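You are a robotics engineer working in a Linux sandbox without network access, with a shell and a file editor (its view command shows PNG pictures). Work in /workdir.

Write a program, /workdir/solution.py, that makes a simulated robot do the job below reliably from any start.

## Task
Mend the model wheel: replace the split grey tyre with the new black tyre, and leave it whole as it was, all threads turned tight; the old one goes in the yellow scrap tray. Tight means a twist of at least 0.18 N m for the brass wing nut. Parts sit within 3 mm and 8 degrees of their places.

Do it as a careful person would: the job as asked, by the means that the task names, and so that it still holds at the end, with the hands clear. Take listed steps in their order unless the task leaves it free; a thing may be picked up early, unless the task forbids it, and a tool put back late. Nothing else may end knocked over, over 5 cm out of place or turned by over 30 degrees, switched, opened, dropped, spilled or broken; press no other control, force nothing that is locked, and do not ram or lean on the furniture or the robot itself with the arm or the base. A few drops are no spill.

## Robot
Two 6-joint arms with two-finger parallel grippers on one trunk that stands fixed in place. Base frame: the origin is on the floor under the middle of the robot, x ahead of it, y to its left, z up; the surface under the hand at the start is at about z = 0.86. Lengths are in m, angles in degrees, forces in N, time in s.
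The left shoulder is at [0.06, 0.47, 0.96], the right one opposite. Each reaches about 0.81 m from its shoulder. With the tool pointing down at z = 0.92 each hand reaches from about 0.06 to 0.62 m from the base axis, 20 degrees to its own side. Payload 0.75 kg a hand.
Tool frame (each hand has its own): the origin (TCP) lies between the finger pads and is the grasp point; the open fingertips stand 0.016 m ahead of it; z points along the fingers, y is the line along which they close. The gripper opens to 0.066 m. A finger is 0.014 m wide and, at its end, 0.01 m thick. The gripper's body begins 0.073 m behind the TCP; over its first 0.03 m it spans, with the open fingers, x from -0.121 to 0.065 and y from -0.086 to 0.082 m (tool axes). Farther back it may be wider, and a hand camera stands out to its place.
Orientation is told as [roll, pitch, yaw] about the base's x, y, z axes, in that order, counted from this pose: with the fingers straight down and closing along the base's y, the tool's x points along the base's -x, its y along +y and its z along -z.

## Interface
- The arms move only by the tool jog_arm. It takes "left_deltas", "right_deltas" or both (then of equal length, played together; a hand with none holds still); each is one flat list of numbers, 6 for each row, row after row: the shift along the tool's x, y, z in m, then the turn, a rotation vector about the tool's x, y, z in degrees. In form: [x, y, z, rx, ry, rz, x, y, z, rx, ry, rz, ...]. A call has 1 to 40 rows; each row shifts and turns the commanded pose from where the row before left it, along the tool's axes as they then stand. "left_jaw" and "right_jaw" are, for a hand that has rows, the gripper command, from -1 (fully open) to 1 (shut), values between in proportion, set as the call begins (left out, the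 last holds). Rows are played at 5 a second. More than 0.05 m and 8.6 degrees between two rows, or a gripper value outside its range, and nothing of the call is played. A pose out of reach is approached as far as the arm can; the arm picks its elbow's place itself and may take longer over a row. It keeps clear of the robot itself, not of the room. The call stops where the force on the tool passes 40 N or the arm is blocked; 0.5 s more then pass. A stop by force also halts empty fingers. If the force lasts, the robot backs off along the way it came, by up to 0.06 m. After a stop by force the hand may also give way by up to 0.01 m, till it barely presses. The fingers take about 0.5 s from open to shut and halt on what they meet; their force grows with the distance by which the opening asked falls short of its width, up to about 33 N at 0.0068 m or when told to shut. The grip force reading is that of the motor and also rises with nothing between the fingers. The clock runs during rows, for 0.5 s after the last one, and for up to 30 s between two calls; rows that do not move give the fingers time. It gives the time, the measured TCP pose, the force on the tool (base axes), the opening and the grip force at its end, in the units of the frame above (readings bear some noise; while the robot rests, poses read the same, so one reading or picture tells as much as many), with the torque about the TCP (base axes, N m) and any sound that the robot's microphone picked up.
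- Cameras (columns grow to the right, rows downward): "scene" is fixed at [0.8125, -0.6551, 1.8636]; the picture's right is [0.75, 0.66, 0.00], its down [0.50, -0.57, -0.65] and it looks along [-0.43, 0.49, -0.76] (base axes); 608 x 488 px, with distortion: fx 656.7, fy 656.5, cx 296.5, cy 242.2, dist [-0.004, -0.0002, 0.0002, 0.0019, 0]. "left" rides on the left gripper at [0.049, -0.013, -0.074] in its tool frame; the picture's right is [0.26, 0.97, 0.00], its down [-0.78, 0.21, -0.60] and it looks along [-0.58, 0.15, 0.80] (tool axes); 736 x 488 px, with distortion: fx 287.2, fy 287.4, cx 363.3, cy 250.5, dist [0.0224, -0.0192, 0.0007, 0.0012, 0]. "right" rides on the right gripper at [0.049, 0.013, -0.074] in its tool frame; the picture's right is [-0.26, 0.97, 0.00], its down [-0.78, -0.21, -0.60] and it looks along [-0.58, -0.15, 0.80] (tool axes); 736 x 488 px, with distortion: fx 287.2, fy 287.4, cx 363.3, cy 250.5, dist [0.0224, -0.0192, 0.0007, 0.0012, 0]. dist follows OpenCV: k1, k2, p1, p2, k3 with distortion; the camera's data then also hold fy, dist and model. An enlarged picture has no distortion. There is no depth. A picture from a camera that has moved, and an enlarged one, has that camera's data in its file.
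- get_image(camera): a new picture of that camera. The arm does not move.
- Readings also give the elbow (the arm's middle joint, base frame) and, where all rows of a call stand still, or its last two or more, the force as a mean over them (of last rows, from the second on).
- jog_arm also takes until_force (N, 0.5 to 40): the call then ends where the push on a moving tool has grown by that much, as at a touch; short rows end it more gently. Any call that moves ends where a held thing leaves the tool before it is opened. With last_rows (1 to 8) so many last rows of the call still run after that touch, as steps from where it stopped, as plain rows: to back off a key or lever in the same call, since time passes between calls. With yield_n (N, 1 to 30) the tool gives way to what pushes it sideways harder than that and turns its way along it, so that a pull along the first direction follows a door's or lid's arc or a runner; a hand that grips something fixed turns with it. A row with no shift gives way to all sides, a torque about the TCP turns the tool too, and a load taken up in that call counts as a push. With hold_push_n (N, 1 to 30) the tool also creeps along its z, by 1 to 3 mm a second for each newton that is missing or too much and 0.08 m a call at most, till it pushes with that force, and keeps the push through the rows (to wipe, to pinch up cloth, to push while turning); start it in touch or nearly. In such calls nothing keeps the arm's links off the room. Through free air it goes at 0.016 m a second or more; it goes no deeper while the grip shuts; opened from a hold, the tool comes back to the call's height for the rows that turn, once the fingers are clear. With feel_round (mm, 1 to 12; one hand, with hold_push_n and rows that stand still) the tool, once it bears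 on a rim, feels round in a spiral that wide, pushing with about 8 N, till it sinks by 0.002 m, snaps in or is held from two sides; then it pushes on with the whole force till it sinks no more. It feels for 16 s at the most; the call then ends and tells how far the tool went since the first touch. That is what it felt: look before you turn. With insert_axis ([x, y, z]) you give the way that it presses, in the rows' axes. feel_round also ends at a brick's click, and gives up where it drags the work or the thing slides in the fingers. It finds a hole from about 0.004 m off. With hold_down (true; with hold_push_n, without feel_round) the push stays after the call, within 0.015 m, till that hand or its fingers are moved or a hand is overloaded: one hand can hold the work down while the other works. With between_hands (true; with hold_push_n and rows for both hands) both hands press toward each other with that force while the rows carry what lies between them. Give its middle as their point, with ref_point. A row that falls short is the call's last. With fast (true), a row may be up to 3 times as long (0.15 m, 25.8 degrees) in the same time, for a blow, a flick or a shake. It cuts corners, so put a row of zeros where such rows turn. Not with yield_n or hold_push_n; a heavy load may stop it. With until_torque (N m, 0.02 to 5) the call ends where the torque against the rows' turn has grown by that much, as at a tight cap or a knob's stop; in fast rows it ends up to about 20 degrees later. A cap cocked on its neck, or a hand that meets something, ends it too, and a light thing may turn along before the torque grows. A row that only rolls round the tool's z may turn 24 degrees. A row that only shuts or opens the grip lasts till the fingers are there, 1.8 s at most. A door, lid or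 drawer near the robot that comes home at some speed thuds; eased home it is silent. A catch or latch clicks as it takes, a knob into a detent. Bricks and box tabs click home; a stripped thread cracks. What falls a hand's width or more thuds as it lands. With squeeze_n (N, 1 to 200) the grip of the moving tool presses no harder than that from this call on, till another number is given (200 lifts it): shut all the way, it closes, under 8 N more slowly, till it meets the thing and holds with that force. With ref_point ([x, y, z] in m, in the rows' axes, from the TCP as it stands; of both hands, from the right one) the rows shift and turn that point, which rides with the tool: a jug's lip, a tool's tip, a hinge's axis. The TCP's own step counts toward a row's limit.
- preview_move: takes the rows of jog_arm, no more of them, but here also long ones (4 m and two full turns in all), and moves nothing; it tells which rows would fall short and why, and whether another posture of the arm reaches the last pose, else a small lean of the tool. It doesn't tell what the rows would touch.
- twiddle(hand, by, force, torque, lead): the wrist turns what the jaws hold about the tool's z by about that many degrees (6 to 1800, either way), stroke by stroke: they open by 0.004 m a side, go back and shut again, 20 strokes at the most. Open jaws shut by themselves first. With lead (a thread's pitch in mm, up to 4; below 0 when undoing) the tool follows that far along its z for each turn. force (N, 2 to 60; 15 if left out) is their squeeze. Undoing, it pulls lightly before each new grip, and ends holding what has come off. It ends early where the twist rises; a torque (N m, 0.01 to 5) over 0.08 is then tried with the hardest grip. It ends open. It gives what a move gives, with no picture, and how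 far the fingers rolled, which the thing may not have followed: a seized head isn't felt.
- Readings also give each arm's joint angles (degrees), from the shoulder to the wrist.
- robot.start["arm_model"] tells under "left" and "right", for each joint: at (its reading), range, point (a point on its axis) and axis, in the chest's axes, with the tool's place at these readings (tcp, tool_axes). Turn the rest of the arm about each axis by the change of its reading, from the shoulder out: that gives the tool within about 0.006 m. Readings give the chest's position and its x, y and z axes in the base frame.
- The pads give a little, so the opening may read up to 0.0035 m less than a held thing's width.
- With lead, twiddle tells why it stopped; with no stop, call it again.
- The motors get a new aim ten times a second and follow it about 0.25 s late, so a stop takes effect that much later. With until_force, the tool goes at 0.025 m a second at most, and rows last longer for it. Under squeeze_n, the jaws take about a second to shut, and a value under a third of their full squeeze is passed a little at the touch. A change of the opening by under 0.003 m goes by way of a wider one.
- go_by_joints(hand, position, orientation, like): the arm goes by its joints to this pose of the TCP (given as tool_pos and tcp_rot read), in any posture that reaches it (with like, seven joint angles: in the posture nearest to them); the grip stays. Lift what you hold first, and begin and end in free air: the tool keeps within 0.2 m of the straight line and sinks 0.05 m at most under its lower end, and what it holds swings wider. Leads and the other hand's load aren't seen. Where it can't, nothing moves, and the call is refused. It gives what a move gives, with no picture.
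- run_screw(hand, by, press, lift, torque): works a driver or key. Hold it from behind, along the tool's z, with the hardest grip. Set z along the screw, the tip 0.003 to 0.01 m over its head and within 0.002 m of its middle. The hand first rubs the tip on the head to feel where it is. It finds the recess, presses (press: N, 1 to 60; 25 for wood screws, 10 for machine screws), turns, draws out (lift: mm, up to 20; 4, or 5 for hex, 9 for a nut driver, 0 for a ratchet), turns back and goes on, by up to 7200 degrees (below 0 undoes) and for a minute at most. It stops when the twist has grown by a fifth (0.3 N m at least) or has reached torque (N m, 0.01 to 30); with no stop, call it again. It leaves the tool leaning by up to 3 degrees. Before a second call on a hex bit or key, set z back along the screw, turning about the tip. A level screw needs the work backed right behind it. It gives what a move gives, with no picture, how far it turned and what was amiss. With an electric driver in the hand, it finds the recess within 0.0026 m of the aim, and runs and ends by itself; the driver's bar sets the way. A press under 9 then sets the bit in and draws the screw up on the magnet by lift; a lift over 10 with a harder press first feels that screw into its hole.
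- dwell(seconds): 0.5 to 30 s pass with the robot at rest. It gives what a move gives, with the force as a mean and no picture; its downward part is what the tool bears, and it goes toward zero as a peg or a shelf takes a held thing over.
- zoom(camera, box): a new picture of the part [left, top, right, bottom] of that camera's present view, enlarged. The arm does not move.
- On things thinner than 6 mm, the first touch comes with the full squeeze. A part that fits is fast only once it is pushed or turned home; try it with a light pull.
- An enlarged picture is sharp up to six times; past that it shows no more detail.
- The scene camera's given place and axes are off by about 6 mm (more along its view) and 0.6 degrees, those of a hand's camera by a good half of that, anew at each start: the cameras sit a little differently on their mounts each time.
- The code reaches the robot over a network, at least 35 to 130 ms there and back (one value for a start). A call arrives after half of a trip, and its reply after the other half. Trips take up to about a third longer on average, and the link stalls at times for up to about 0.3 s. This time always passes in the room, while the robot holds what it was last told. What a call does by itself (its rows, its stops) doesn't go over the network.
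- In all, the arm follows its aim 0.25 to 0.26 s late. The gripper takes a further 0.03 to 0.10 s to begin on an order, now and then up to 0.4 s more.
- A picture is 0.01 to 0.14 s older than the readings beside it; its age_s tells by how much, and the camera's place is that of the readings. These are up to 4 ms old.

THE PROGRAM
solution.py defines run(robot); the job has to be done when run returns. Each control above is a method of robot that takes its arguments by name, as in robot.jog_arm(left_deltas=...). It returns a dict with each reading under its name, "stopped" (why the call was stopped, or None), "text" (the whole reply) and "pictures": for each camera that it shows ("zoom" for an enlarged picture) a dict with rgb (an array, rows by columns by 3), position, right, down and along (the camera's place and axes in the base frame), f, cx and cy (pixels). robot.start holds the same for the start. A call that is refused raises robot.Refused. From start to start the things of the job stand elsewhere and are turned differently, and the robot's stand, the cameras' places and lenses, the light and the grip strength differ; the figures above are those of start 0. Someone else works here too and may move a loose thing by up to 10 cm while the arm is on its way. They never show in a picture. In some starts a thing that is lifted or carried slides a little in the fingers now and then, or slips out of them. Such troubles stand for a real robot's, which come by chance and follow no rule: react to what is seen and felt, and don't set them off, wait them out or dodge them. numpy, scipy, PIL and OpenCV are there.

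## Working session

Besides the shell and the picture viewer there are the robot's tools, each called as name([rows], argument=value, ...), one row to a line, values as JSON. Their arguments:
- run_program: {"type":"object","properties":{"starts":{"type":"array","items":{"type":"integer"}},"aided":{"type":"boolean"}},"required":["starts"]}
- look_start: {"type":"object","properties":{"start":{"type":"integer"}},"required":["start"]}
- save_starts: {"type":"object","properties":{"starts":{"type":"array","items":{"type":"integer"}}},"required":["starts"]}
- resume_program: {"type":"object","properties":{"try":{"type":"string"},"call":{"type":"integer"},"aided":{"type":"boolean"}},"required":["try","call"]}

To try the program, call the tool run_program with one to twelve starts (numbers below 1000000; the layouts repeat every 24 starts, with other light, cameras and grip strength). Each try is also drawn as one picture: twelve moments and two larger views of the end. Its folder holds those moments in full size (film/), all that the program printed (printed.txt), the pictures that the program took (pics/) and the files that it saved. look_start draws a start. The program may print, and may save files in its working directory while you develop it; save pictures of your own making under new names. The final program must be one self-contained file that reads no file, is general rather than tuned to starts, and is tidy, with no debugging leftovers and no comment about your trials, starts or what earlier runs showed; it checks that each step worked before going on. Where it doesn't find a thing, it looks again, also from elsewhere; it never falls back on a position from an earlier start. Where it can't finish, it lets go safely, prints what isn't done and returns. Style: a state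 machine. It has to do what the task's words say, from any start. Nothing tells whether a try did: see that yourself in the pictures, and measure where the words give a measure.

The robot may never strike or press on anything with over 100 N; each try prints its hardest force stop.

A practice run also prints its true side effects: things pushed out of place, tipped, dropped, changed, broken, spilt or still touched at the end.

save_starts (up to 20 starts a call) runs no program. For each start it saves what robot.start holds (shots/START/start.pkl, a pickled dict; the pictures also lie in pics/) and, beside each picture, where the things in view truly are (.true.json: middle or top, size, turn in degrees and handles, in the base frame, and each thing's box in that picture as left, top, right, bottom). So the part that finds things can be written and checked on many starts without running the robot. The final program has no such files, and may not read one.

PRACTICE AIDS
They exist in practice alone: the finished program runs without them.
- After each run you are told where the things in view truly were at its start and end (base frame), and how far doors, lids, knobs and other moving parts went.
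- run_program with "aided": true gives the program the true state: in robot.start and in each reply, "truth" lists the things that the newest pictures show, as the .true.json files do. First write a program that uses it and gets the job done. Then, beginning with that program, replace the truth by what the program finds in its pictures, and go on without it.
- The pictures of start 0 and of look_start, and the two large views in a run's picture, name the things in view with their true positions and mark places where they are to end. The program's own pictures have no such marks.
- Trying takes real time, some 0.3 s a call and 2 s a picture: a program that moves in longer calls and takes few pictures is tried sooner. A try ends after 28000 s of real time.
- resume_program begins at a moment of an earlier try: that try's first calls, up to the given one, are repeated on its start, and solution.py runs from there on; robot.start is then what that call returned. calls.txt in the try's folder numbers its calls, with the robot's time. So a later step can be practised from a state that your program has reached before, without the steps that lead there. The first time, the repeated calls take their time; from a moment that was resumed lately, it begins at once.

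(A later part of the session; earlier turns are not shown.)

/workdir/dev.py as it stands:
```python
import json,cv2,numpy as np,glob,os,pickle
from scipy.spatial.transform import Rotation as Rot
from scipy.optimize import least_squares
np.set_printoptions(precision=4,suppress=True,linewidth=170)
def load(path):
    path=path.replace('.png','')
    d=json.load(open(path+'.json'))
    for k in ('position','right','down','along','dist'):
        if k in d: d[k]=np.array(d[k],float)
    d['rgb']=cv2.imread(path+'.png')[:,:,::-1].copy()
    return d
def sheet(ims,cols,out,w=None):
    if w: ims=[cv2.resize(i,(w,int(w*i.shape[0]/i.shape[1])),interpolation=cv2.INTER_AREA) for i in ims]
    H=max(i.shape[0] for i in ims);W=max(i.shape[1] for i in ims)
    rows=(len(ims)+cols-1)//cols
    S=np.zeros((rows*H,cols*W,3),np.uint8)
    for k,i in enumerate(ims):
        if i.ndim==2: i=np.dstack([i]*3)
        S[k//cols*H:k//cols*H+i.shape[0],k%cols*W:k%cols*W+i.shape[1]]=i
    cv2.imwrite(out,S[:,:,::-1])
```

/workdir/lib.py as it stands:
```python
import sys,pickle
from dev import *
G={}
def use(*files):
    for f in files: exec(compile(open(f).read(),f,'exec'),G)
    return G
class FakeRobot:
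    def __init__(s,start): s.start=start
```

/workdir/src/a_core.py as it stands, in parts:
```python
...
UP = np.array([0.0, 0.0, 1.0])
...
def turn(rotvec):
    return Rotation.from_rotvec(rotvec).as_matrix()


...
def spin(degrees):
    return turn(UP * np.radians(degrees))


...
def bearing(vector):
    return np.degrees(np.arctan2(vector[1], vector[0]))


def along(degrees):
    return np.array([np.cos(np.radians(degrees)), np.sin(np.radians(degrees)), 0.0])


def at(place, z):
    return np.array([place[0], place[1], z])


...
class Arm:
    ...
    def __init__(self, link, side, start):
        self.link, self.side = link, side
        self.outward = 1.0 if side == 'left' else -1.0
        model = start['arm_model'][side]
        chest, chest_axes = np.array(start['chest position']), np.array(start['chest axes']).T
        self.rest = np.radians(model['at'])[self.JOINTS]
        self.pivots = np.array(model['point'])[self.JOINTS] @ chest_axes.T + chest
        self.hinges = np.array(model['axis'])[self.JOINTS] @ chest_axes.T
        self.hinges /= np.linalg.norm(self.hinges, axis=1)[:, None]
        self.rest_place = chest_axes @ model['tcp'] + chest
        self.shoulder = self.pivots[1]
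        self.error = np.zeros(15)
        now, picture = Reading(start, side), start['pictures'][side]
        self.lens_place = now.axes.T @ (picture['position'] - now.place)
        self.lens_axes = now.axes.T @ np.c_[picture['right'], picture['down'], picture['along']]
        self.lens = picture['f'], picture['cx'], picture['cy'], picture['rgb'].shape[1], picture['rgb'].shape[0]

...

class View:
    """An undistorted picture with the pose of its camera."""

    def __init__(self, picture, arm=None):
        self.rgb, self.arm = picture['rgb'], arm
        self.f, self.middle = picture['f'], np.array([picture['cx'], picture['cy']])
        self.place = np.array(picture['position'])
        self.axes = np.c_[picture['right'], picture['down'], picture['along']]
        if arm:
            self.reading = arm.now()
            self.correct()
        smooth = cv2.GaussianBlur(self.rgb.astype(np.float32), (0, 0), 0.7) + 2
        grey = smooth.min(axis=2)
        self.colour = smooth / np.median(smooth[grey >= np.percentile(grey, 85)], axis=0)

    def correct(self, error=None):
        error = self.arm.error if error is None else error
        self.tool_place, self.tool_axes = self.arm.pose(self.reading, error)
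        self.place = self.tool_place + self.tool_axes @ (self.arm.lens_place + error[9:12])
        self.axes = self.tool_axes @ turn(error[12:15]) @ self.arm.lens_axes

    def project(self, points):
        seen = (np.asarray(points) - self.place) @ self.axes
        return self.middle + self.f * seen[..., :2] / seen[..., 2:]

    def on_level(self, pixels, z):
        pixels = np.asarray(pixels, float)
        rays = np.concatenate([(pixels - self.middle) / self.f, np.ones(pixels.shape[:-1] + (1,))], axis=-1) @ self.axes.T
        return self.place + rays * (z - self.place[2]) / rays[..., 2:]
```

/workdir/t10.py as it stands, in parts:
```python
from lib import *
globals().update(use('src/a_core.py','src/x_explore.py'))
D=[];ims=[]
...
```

View /workdir/tmp/a.png

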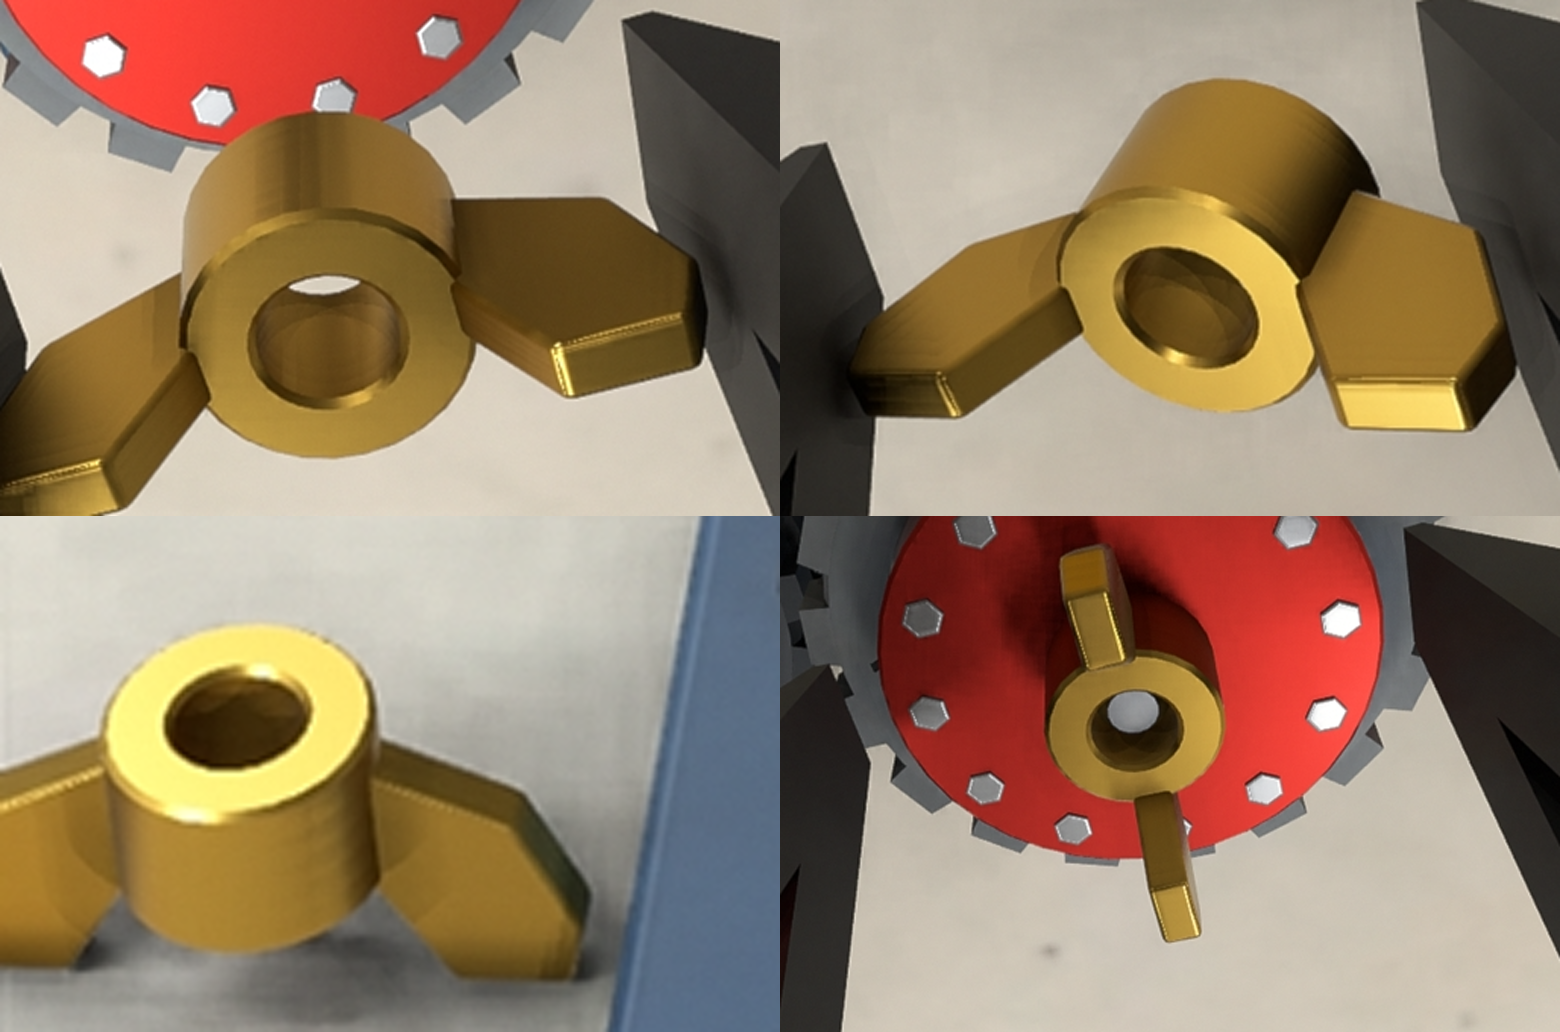

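```bash
cd /workdir; python3 - <<'E'
s=open('src/a_core.py').read()
i=s.index('class View:')
open('src/a_core.py','w').write(s[:i].rstrip()+'\n')
E
cat > src/b_vision.py <<'E'


class Pose:
    """Where a part is: the middle of its foot, and its axes."""

    def __init__(self, place, axes=np.eye(3)):
        self.place, self.axes = np.asarray(place, float), axes

    def __mul__(self, other):
        return Pose(self.carry(other.place), self.axes @ other.axes)

    def inverse(self):
        return Pose(-self.axes.T @ self.place, self.axes.T)

    def carry(self, points):
        return self.place + np.asarray(points) @ self.axes.T

    @property
    def tilt(self):
        return np.degrees(np.arccos(np.clip(self.axes[2, 2], -1, 1)))

    @property
    def yaw(self):
        return bearing(self.axes[:, 0])


class View:
    """An undistorted picture with the pose of its camera."""

    def __init__(self, picture, arm=None):
        self.rgb, self.arm = picture['rgb'], arm
        self.f, self.middle = picture['f'], np.array([picture['cx'], picture['cy']])
        self.size = np.array(self.rgb.shape[1::-1])
        self.place = np.array(picture['position'])
        self.axes = np.c_[picture['right'], picture['down'], picture['along']]
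        if arm:
            self.reading = arm.now()
            self.correct()
        smooth = cv2.GaussianBlur(self.rgb.astype(np.float32), (0, 0), 0.7) + 2
        grey = smooth.min(axis=2)
        self.colour = smooth / np.median(smooth[grey >= np.percentile(grey, 85)], axis=0)
        self.tone = cv2.GaussianBlur(np.log(self.colour + 0.1), (0, 0), 0.8)

    def correct(self, error=None):
        error = self.arm.error if error is None else error
        self.tool = Pose(*self.arm.pose(self.reading, error))
        self.place = self.tool.carry(self.arm.lens_place + error[9:12])
        self.axes = self.tool.axes @ turn(error[12:15]) @ self.arm.lens_axes

    def project(self, points):
        seen = (np.asarray(points) - self.place) @ self.axes
        return self.middle + self.f * seen[..., :2] / np.maximum(seen[..., 2:], 1e-3)

    def on_level(self, pixels, z):
        pixels = np.asarray(pixels, float)
        rays = np.concatenate([(pixels - self.middle) / self.f, np.ones(pixels.shape[:-1] + (1,))], axis=-1) @ self.axes.T
        return self.place + rays * (z - self.place[2]) / rays[..., 2:]

    def scale(self, point):
        """Pixels to a metre at this point."""
        return self.f / max((point - self.place) @ self.axes[:, 2], 0.02)

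    def shows(self, pixels):
        return np.all((pixels > 2) & (pixels < self.size - 3), axis=-1)

    def mask(self, colour):
        r, g, b = self.colour.transpose(2, 0, 1)
        light, plain = self.colour.max(axis=2), self.colour.max(axis=2) < 1.6 * self.colour.min(axis=2)
        return {'red': (r > 1.55 * b) & (r > 1.7 * g),
                'yellow': (b < 0.66 * g) & (r < 1.7 * g),
                'blue': (b > 1.55 * r) & (g > 1.15 * r),
                'black': plain & (light < 0.5),
                'grey': plain & (light > 0.3) & (light < 0.85) & (b > 1.06 * r),
                'silver': plain & (light > 0.3),
                'table': (light > 0.55) & (light < 1.2 * self.colour.min(axis=2))}[colour]

    @cached_property
    def slopes(self):
        return [cv2.Sobel(self.tone, cv2.CV_32F, *way, scale=1 / 8) for way in ((1, 0), (0, 1))]

    @cached_property
    def edge_maps(self):
        """At half size, for eight directions: how clearly the colour steps across that direction."""
        small = cv2.resize(self.tone, None, fx=0.5, fy=0.5, interpolation=cv2.INTER_AREA)
        dx, dy = (cv2.Sobel(small, cv2.CV_32F, *way, scale=1 / 8) for way in ((1, 0), (0, 1)))
        steps = [np.linalg.norm(dx * np.cos(angle) + dy * np.sin(angle), axis=2) for angle in np.arange(8) * np.pi / 8]
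        clear = [np.maximum(steps[k] - 1.5 * steps[k - 4], 0).astype(np.float32) for k in range(8)]
        return [cv2.GaussianBlur(c / (c + 0.04), (0, 0), 0.8) for c in clear]


class Shape:
    """A part made of tubes round its z axis and of convex slabs, with the edges that show on it; given in mm."""

    def __init__(self, colour, tubes, circles, slabs=(), faces=(), symmetry=0):
        self.colour, self.symmetry = colour, symmetry
        self.tubes = np.array(tubes) / 1000
        self.slabs = [ConvexHull(np.vstack(slab) / 1000).equations for slab in slabs]
        curves = [self.circle(*circle) for circle in circles]
        for slab in slabs:
            curves += [self.line(side[k - 1], side[k]) for side in slab for k in range(len(side))]
            curves += [self.line(*pair) for pair in zip(*slab)]
        self.points, self.tangents = (np.vstack(column) for column in zip(*curves))
        self.skin = np.vstack([self.circle(*face)[0] for face in faces])
        self.middle = UP * self.points[:, 2].max() / 2
        self.radius = np.linalg.norm(self.points - self.middle, axis=1).max()

    @staticmethod
    def circle(radius, z, x=0, y=0):
        ways = np.array([along(angle) for angle in np.linspace(0, 360, int(12 + 2 * radius), endpoint=False)])
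        return (ways * radius + [x, y, z]) / 1000, np.cross(UP, ways)

    @staticmethod
    def line(start, end):
        way = np.subtract(end, start)
        count = int(np.ceil(np.sqrt(np.linalg.norm(way))) + 1)
        return (start + np.outer((np.arange(count) + 0.5) / count, way)) / 1000, np.tile(way / np.linalg.norm(way), (count, 1))

    def hides(self, points, eye):
        ways = (eye - points) / np.linalg.norm(eye - points, axis=1)[:, None]
        probes = points[:, None] + ways[:, None] * (0.0006 * np.arange(1, 28) ** 1.4)[:, None]
        r, z, margin = np.hypot(probes[..., 0], probes[..., 1]), probes[..., 2], 0.0002
        inside = np.zeros(r.shape, bool)
        for bore, outer, low, high in self.tubes:
            inside |= (r > bore + margin) & (r < outer - margin) & (z > low + margin) & (z < high - margin)
        for planes in self.slabs:
            inside |= (probes @ planes[:, :3].T + planes[:, 3]).max(axis=-1) < -margin
        return inside.any(axis=1)

    def outline(self, view, pose):
        """The edge points in sight, their pixels, and the directions across the edges there."""
        pixels = view.project(pose.carry(self.points))
        ways = view.project(pose.carry(self.points + 1e-4 * self.tangents)) - pixels
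        normals = ways[:, ::-1] * [1, -1] / (np.linalg.norm(ways, axis=1)[:, None] + 1e-9)
        seen = view.shows(pixels) & ~self.hides(self.points, pose.inverse().carry(view.place))
        return self.points[seen], pixels[seen], normals[seen]

    def skin_pixels(self, view, pose):
        pixels = view.project(pose.carry(self.skin))
        return pixels[view.shows(pixels) & ~self.hides(self.skin, pose.inverse().carry(view.place))]


def wing(side):
    profile = [(6.5, 2), (14, 6), (17, 12), (16, 17), (11, 17), (6.5, 10)]
    return [[(side * x, y, z) for x, z in profile] for y in (-2, 2)]


def tyre(colour):
    return Shape(colour, [(16, 27, 0, 24)], [(16.3, 24), (16.3, 0), (28.6, 22.5), (28.6, 1.5)], faces=[(21, 24), (21, 0)])


NUT = Shape('yellow', [(3.5, 7, 0, 10)], [(6.8, 0), (6.8, 10), (3.7, 0), (3.7, 10)], [wing(1), wing(-1)],
            [(5.3, 0), (5.3, 10), (7, 7), (1, 17, 13.5), (1, 17, -13.5)], symmetry=180)
RING = Shape('red', [(4, 21, 0, 8)], [(20.9, 0), (20.9, 8), (4.1, 0), (4.1, 8)], faces=[(13, 0), (13, 8)])
OLD_TYRE, NEW_TYRE = tyre('grey'), tyre('black')
RIM = Shape('silver', [(-1, 21, 0, 4), (-1, 15, 4, 26.5), (-1, 13.5, 26, 28), (-1, 3, 27, 42)],
            [(21, 0), (21, 4), (15, 4), (15, 26.5), (13.5, 28), (3, 28), (2.25, 43)], faces=[(18, 4), (9, 28)])


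def sample(image, pixels):
    pixels = pixels.astype(np.float32)
    return cv2.remap(image, pixels[..., 0], pixels[..., 1], cv2.INTER_LINEAR, borderMode=cv2.BORDER_REPLICATE)


def edges_near(view, shape, pose, reach):
    """For each edge point in sight: the clearest edge of the picture within reach across it."""
    points, pixels, normals = shape.outline(view, pose)
    if not len(points):
        return points, pixels, normals, np.zeros(0)
    width = max(2.0, reach * view.scale(pose.place))
    offsets = np.arange(-int(width) - 2, int(width) + 3)
    dx, dy = (sample(slope, pixels[:, None] + offsets[:, None] * normals[:, None]) for slope in view.slopes)
    nx, ny = normals.T[..., None, None]
    step = np.linalg.norm(dx * nx + dy * ny, axis=2)
    clear = np.maximum(step - 1.5 * np.linalg.norm(dy * nx - dx * ny, axis=2), 0)[:, 1:-1]
    peak = (step[:, 1:-1] >= step[:, :-2]) & (step[:, 1:-1] > step[:, 2:])
    worth = peak * clear / (clear + 0.025) * np.exp(-(offsets[1:-1] / width) ** 2)
    rows, best = np.arange(len(points)), worth.argmax(axis=1)
    before, top, after = (step[rows, best + k] for k in range(3))
    found = offsets[best + 1] + np.clip((after - before) / (2 * (2 * top - before - after) + 1e-9), -0.5, 0.5)
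    return points, pixels + found[:, None] * normals, normals, worth[rows, best]


def likeness(views, shape, pose):
    """From 0 to 1: how well the pictures bear out the edges and the colour of a part at this pose."""
    marks = []
    for view in views:
        worth, skin = edges_near(view, shape, pose, 0.0004)[3], shape.skin_pixels(view, pose).astype(int)
        painted = view.mask(shape.colour)[skin[:, 1], skin[:, 0]].sum() / max(len(skin), 5)
        marks.append(worth.sum() / max(len(worth), 30) * min(1.0, 0.2 + painted))
    return float(np.mean(marks))


def slide(view, shape, pose, reach):
    """The best shift of the part's outline over the picture: its mark and its pixels."""
    _, pixels, normals = shape.outline(view, pose)
    skin = shape.skin_pixels(view, pose)
    if len(pixels) < 20 or not len(skin):
        return 0.0, np.zeros(2)
    span = int(min(reach * view.scale(pose.place) / 2, 120)) + 1
    painted = cv2.resize(view.mask(shape.colour).astype(np.float32), None, fx=0.5, fy=0.5, interpolation=cv2.INTER_AREA)
    maps = [np.pad(m, span) for m in view.edge_maps + [painted]]

    def mean_over(spots, layers):
        return sum(maps[k][v:v + 2 * span + 1, u:u + 2 * span + 1] for (u, v), k in zip((spots / 2).astype(int), layers)) / len(spots)

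    directions = np.round(np.arctan2(normals[:, 1], normals[:, 0]) * 8 / np.pi).astype(int) % 8
    marks = mean_over(pixels, directions) * np.minimum(1.0, 0.2 + mean_over(skin, [8] * len(skin)))
    v, u = np.unravel_index(marks.argmax(), marks.shape)
    return float(marks[v, u]), 2.0 * np.array([u - span, v - span])


def solve(misses, start, rounds=4):
    """Gauss-Newton with a unit prior; misses gives pixel misses and their weights, and far ones count less."""
    x = start.copy()
    for _ in range(rounds):
        miss, weight = misses(x)
        jacobian = np.array([misses(x + 1e-3 * step)[0] - miss for step in np.eye(len(x))]).T / 1e-3
        weight = weight / (1 + (miss / max(1.0, 2 * np.sqrt(np.average(np.minimum(miss ** 2, 100), weights=weight + 1e-9)) / 2)) ** 2)
        x -= np.linalg.solve(jacobian.T @ (jacobian * weight[:, None]) + np.eye(len(x)), jacobian.T @ (miss * weight) + x)
    return x


def refine(views, shape, pose, slack, frame=np.eye(3), reaches=(0.002, 0.0012, 0.0007, 0.0005)):
    """Fit the pose to the edges; slack is the doubt along (mm) and about (degrees) the frame's axes."""
    doubt, middle = np.r_[np.array(slack[:3]) / 1000, np.radians(slack[3:])], pose.carry(shape.middle)

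    def moved(x):
        axes = turn(frame @ (x * doubt)[3:]) @ pose.axes
        return Pose(middle + frame @ (x * doubt)[:3] - axes @ shape.middle, axes)

    def misses(x):
        now = moved(x)
        miss = [((view.project(now.carry(hit[0])) - hit[1]) * hit[2]).sum(axis=1) for view, hit in zip(views, hits)]
        return np.concatenate(miss), 0.5 * np.concatenate([hit[3] for hit in hits])

    x = np.zeros(6)
    for reach in reaches:
        hits = [edges_near(view, shape, moved(x), reach) for view in views]
        if sum(len(hit[0]) for hit in hits):
            x = solve(misses, x, 2)
    return moved(x)


def match(views, shape, guesses, reach, slack, frame=np.eye(3), keep=3):
    """The pose that fits best, found from these guesses within reach of them, and its likeness."""
    view, ranked = views[0], []
    for guess in guesses:
        mark, shift = slide(view, shape, guess, reach)
        middle = guess.carry(shape.middle)
        ranked.append((mark, Pose(guess.place + view.on_level(view.project(middle) + shift, middle[2]) - middle, guess.axes)))
    fits = [refine(views, shape, pose, slack, frame) for _, pose in sorted(ranked, key=lambda entry: -entry[0])[:keep]]
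    return max(((pose, likeness(views, shape, pose)) for pose in fits), key=lambda entry: entry[1])
E
sed -i '1,4d' src/a_core.py; (printf 'from functools import cached_property\n\nimport cv2\nimport numpy as np\nfrom scipy.optimize import least_squares\nfrom scipy.spatial import ConvexHull\nfrom scipy.spatial.transform import Rotation\n'; cat src/a_core.py) > tmp/x && mv tmp/x src/a_core.py; head -12 src/a_core.py
cat > vis.py <<'E'
from lib import *
globals().update(use('src/a_core.py','src/b_vision.py'))
def draw(view,*pairs,crop=None):
    im=(255*(view.rgb/255.)**0.8).astype(np.uint8).copy(); k=2; im=cv2.resize(im,None,fx=k,fy=k,interpolation=cv2.INTER_CUBIC)
    for shape,pose in pairs:
        P,U,N=shape.outline(view,pose); w=G['edges_near'](view,shape,pose,0.0004)[3]
        for u,q in zip(U,w): cv2.circle(im,tuple(((u+.5)*k-.5).round().astype(int)),3,(0,255,0) if q>0.3 else (255,0,255),-1)
    if crop:
        shape,pose=pairs[0]; c=view.project(pose.carry(shape.middle))*k; r=int(shape.radius*view.scale(pose.place)*k*crop)
        im=cv2.getRectSubPix(im,(2*r,2*r),tuple(map(float,c)))
    return im
def pic(run,n): return load(glob.glob(f'runs/{run}*/pics/{n:03d}_*.png')[0])
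E
cat > t14.py <<'E'
from vis import *
import time
ims=[]
def blob(v,c):
    m=v.mask(c).astype(np.uint8); n,l,s,cen=cv2.connectedComponentsWithStats(m); k=1+s[1:,4].argmax(); return cen[k]
for run,n,z in [('016',195,.935),('016',205,.975),('016',221,.862),('016',225,.865),('020',37,.927),('020',106,.929),('020',250,.935),('020',258,.945)]:
    v=View(pic(run,n)); t=time.time()
    c=v.on_level(blob(v,'yellow') if run=='016' else [360,290],z+0.01)
    g=[Pose(at(c,z+dz),spin(y)) for y in range(0,180,8) for dz in(-.006,0,.006)]
    p,m=match([v],NUT,g,0.012,[3,3,8,10,10,10],keep=6)
    print(run,n,p.place,round(p.tilt,1),round(p.yaw),round(m,2),round(time.time()-t,2)); ims.append(draw(v,(NUT,p),crop=1.2))
sheet(ims,4,'tmp/a.png',w=480)
E
python3 t14.py
```

```text
from functools import cached_property

import cv2
import numpy as np
from scipy.optimize import least_squares
from scipy.spatial import ConvexHull
from scipy.spatial.transform import Rotation

TABLE = 0.86
UP = np.array([0.0, 0.0, 1.0])
FINGERS_DOWN = np.diag([-1.0, 1.0, -1.0])
STILL = [0.0] * 6
016 195 [ 0.4067 -0.0775  0.9293] 3.1 168 0.53 7.03
016 205 [ 0.4079 -0.0653  0.9721] 2.0 92 0.54 6.89
016 221 [ 0.415  -0.1638  0.8551] 10.8 88 0.4 6.49
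016 225 [ 0.4089 -0.1694  0.8749] 10.9 86 0.42 6.91
020 37 [ 0.407  -0.0767  0.9235] 1.5 89 0.56 6.49
020 106 [ 0.4081 -0.0764  0.9251] 3.8 66 0.55 6.5
020 250 [ 0.397  -0.0665  0.9309] 3.5 64 0.56 6.45
020 258 [ 0.3973 -0.0661  0.9442] 2.5 64 0.52 6.5
```

View /workdir/tmp/a.png

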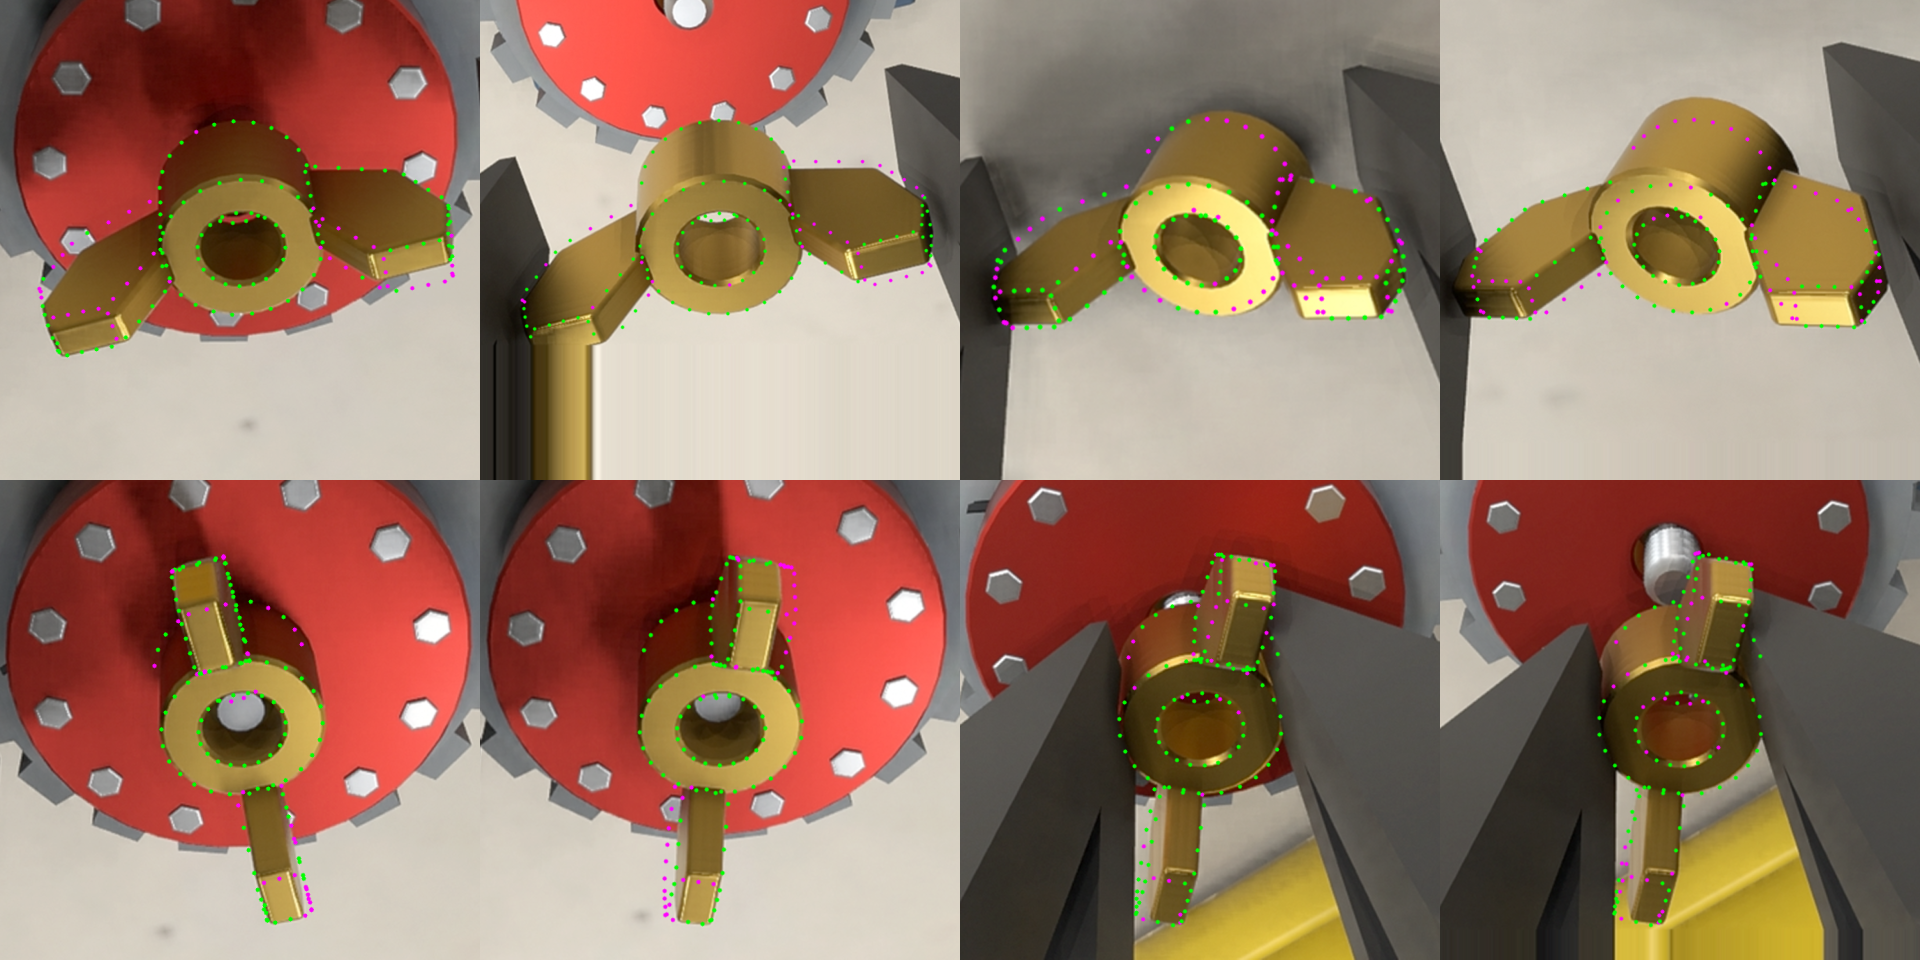

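```bash
cd /workdir; python3 - <<'E'
s=open('src/b_vision.py').read()
s=s.replace('''    def mask(self, colour):
        r, g, b = self.colour.transpose(2, 0, 1)
        light, plain = self.colour.max(axis=2), self.colour.max(axis=2) < 1.6 * self.colour.min(axis=2)
''','''    @cached_property
    def masks(self):
        r, g, b = self.colour.transpose(2, 0, 1)
        light, dim = np.maximum(np.maximum(r, g), b), np.minimum(np.minimum(r, g), b)
        plain = light < 1.6 * dim
''').replace("(light < 1.2 * self.colour.min(axis=2))}[colour]","(light < 1.2 * dim)}").replace("view.mask(shape.colour)","view.masks[shape.colour]")
open('src/b_vision.py','w').write(s)
E
cat > t14.py <<'E'
from vis import *
import time
from scipy.optimize import minimize
def blob(v,c):
    m=v.masks[c].astype(np.uint8); n,l,s,cen=cv2.connectedComponentsWithStats(m); k=1+s[1:,4].argmax(); return cen[k]
def mk(q):
    prof=[(6.5,q[0]),(q[1],q[2]),(17,q[3]),(q[4],q[5]),(q[6],q[5]),(6.5,q[7])]
    w=lambda s:[[(s*x,y,z) for x,z in prof] for y in(-q[8],q[8])]
    return Shape('yellow',[(3.5,7,0,10)],[(q[9],q[12]),(q[9],q[11]),(q[10],q[12]),(q[10],q[11])],[w(1),w(-1)],[(5.3,0),(5.3,10),(7,7),(1,17,13.5),(1,17,-13.5)])
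q=np.array([2,14,6.3,12,16,17,11.3,10,1.5,6.9,3.7,10,0.2])
V=[];P=[];S=mk(q)
for run,n,z in [('016',195,.935),('016',198,.935),('016',201,.95),('016',205,.975),('016',212,.97),('016',221,.862),('016',225,.865),('020',37,.927),('020',40,.927),('020',106,.929),('020',160,.931),('020',202,.933),('020',250,.935),('020',258,.945)]:
    v=View(pic(run,n)); t=time.time()
    c=v.on_level(blob(v,'yellow') if run=='016' else [360,290],z+0.01)
    g=[Pose(at(c,z+dz),turn(np.radians([tx,0,0]))@spin(y)) for y in range(0,180,8) for dz in(-.006,0,.006) for tx in((0,-20,20) if n in(212,221,225) else (0,))]
    p,m=match([v],S,g,0.012,[3,3,8,10,10,10],keep=6)
    print(run,n,p.place,round(p.tilt,1),round(p.yaw),round(m,2),round(time.time()-t,2)); V.append(v);P.append(p)
for it in range(8):
    for i in range(len(q)):
        if i==9 and 0: continue
        sc=[]
        for d in(-.2,0,.2):
            qq=q.copy(); qq[i]+=d; S=mk(qq); sc.append(np.mean([likeness([v],S,p) for v,p in zip(V,P)]))
        q[i]+=(np.argmax(sc)-1)*(.2 if it<4 else .07)
    S=mk(q); P=[refine([v],S,p,[3,3,8,10,10,10]) for v,p in zip(V,P)]
    print(q.round(2),np.mean([likeness([v],S,p) for v,p in zip(V,P)]).round(3))
print([(round(p.tilt,1),round(p.place[2],4),round(likeness([v],S,p),2)) for v,p in zip(V,P)])
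sheet([draw(v,(S,p),crop=1.2) for v,p in list(zip(V,P))[::2]+[(V[-1],P[-1])]],4,'tmp/a.png',w=400)
E
python3 t14.py | sed 's/np.float64//g'
```

```text
016 195 [ 0.4066 -0.0778  0.9288] 2.4 171 0.61 0.69
016 198 [ 0.4061 -0.0781  0.929 ] 3.3 172 0.61 0.8
016 201 [ 0.4058 -0.0785  0.9468] 3.3 172 0.64 0.75
016 205 [ 0.4079 -0.0655  0.972 ] 2.1 93 0.64 0.84
016 212 [ 0.3557 -0.1628  0.9646] 19.8 0 0.0 1.02
016 221 [ 0.4122 -0.1614  0.8594] 21.2 96 0.66 2.12
016 225 [ 0.4066 -0.1688  0.8775] 13.5 88 0.5 2.07
020 37 [ 0.4077 -0.0751  0.9253] 1.6 88 0.62 0.9
020 40 [ 0.4074 -0.0761  0.9244] 1.2 88 0.59 0.73
020 106 [ 0.4079 -0.0763  0.9251] 2.8 68 0.69 0.76
020 160 [ 0.4074 -0.0772  0.926 ] 3.2 63 0.66 0.88
020 202 [ 0.4072 -0.0769  0.9273] 3.1 62 0.68 0.99
020 250 [ 0.3978 -0.0663  0.9303] 4.3 64 0.65 1.05
020 258 [ 0.3983 -0.0658  0.9434] 4.2 64 0.64 0.78
[ 2.2 14.2  6.3 12.  16.  17.  11.1 10.   1.5  6.9  3.7 10.   0.2] 0.621
[ 2.4 14.2  6.3 12.  16.  17.  10.9 10.   1.5  6.9  3.7 10.   0.2] 0.634
[ 2.4 14.2  6.3 12.2 16.2 16.8 10.7 10.2  1.5  6.9  3.7 10.   0.2] 0.654
[ 2.6 14.2  6.3 12.2 16.2 16.8 10.5 10.   1.5  6.9  3.7 10.   0.2] 0.662
[ 2.6  14.2   6.3  12.2  16.2  16.8  10.5  10.    1.5   6.9   3.7  10.    0.27] 0.663
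[ 2.6  14.2   6.3  12.2  16.2  16.8  10.5  10.    1.5   6.9   3.7  10.    0.27] 0.663
[ 2.6  14.2   6.3  12.2  16.2  16.8  10.5  10.    1.5   6.9   3.7  10.    0.27] 0.663
[ 2.6  14.2   6.3  12.2  16.2  16.8  10.5  10.    1.5   6.9   3.7  10.    0.27] 0.663
[((2.8), (0.9291), 0.67), ((4.0), (0.9286), 0.69), ((2.9), (0.9462), 0.73), ((1.2), (0.9718), 0.73), ((22.7), (0.9615), 0.0), ((21.4), (0.8599), 0.73), ((22.1), (0.8852), 0.75), ((3.0), (0.9241), 0.71), ((3.8), (0.9236), 0.7), ((2.8), (0.9251), 0.76), ((3.2), (0.9261), 0.71), ((3.1), (0.9277), 0.73), ((4.8), (0.9311), 0.68), ((4.6), (0.9435), 0.69)]
```

View /workdir/tmp/a.png

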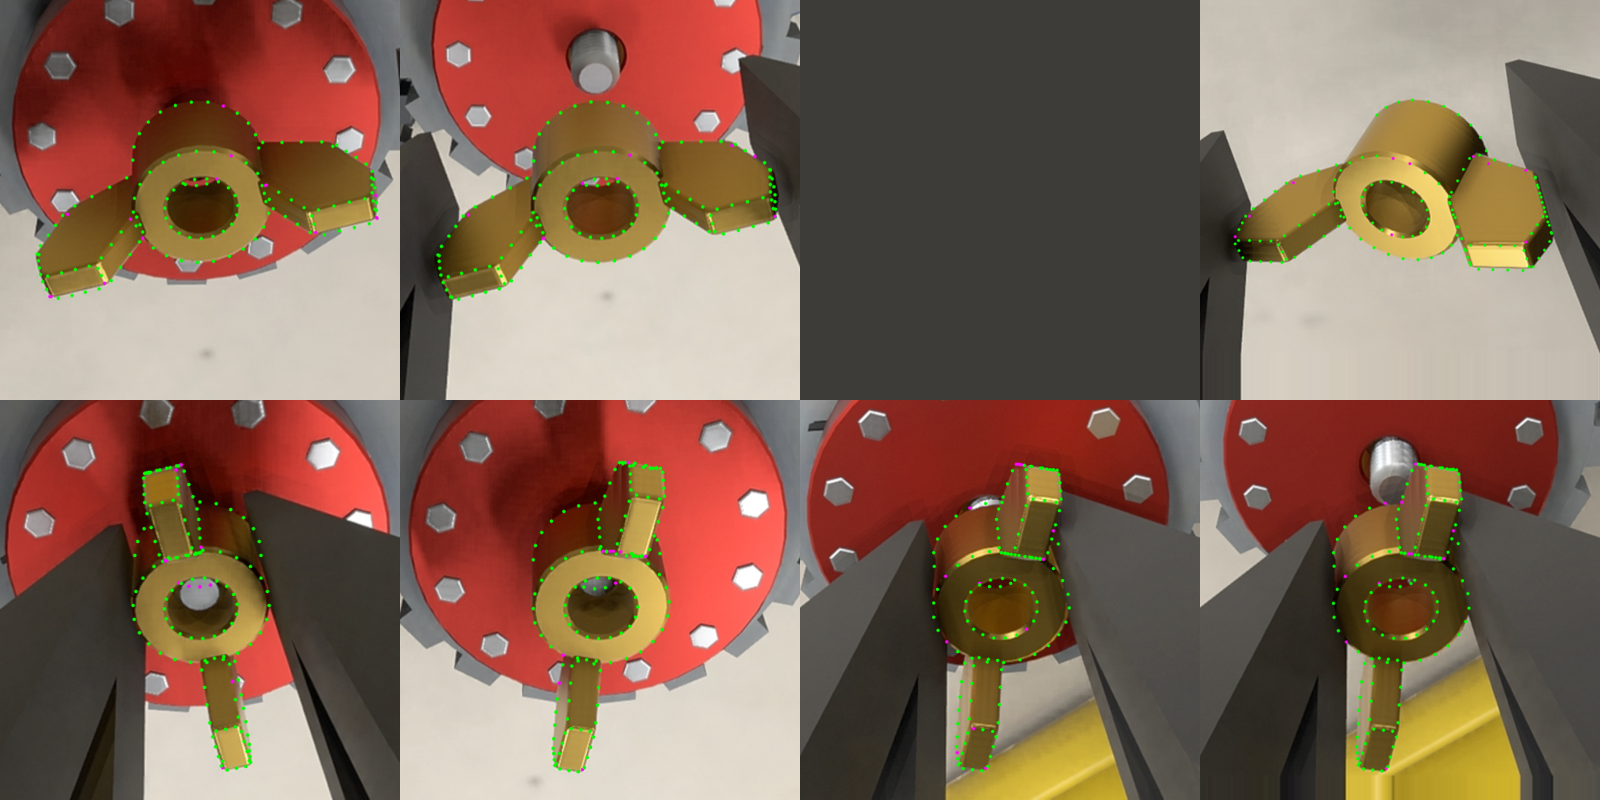

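```bash
cd /workdir; python3 - <<'E'
s=open('src/b_vision.py').read()
s=s.replace("[(6.5, 2), (14, 6), (17, 12), (16, 17), (11, 17), (6.5, 10)]","[(6.5, 2.6), (14.2, 6.3), (17, 12.2), (16.2, 16.8), (10.5, 16.8), (6.5, 10)]").replace("for y in (-2, 2)]","for y in (-1.5, 1.5)]").replace("[(6.8, 0), (6.8, 10), (3.7, 0), (3.7, 10)]","[(6.9, 0.2), (6.9, 10), (3.7, 0.2), (3.7, 10)]")
open('src/b_vision.py','w').write(s)
E
cat > t15.py <<'E'
from vis import *
ims=[]
for run,n,S,z,px in [('017',231,RING,.918,(365,250)),('017',243,RING,.918,(370,260)),('017',246,RING,.95,(385,290)),('017',260,RING,.86,(360,250)),
  ('017',264,OLD_TYRE,.894,(375,250)),('017',276,OLD_TYRE,.894,(365,240)),('017',283,OLD_TYRE,.94,(385,250)),('017',294,OLD_TYRE,.86,(375,340)),('020',17,NEW_TYRE,.86,(120,225)),('020',12,NEW_TYRE,.86,(640,170)),('017',297,RIM,.89,(385,205)),('018',324,RIM,.89,(320,270))]:
    v=View(pic(run,n)); c=v.on_level(px,z+S.middle[2]*(2 if S is not RIM else 1.2))
    tl=[(0,0)] if S is not RIM else [(a,b) for a in range(-24,25,6) for b in range(-24,25,6)]
    g=[Pose(at(c,z+dz),turn(np.radians([a,b,0]))) for dz in(-.006,-.003,0,.003,.006) for a,b in tl]
    p,m=match([v],S,g,0.012,[3,3,8,10,10,.1],keep=6); p=refine([v],S,p,[3,3,8,10,10,.1])
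    print(run,n,p.place,round(p.tilt,1),round(m,2),round(likeness([v],S,p),2)); ims.append(draw(v,(S,p),crop=1.1))
sheet(ims,4,'tmp/a.png',w=480)
E
python3 t15.py
```

```text
017 231 [ 0.4096 -0.0692  0.9157] 2.1 0.68 0.68
017 243 [ 0.402  -0.0652  0.9153] 4.0 0.63 0.63
017 246 [ 0.4006 -0.0647  0.9567] 3.6 0.76 0.75
017 260 [ 0.4042 -0.217   0.8581] 4.2 0.72 0.72
017 264 [ 0.4044 -0.0687  0.8928] 3.9 0.4 0.39
017 276 [ 0.4018 -0.0651  0.8892] 0.6 0.27 0.29
017 283 [ 0.3988 -0.0645  0.9367] 3.9 0.35 0.36
017 294 [ 0.4148 -0.3034  0.8599] 4.3 0.46 0.46
020 17 [ 0.3451 -0.0826  0.8564] 3.6 0.51 0.51
020 12 [ 0.3328 -0.0762  0.8558] 4.2 0.5 0.5
017 297 [ 0.4045 -0.0676  0.8925] 22.5 0.73 0.73
018 324 [ 0.4199 -0.0591  0.9012] 20.1 0.18 0.19
```

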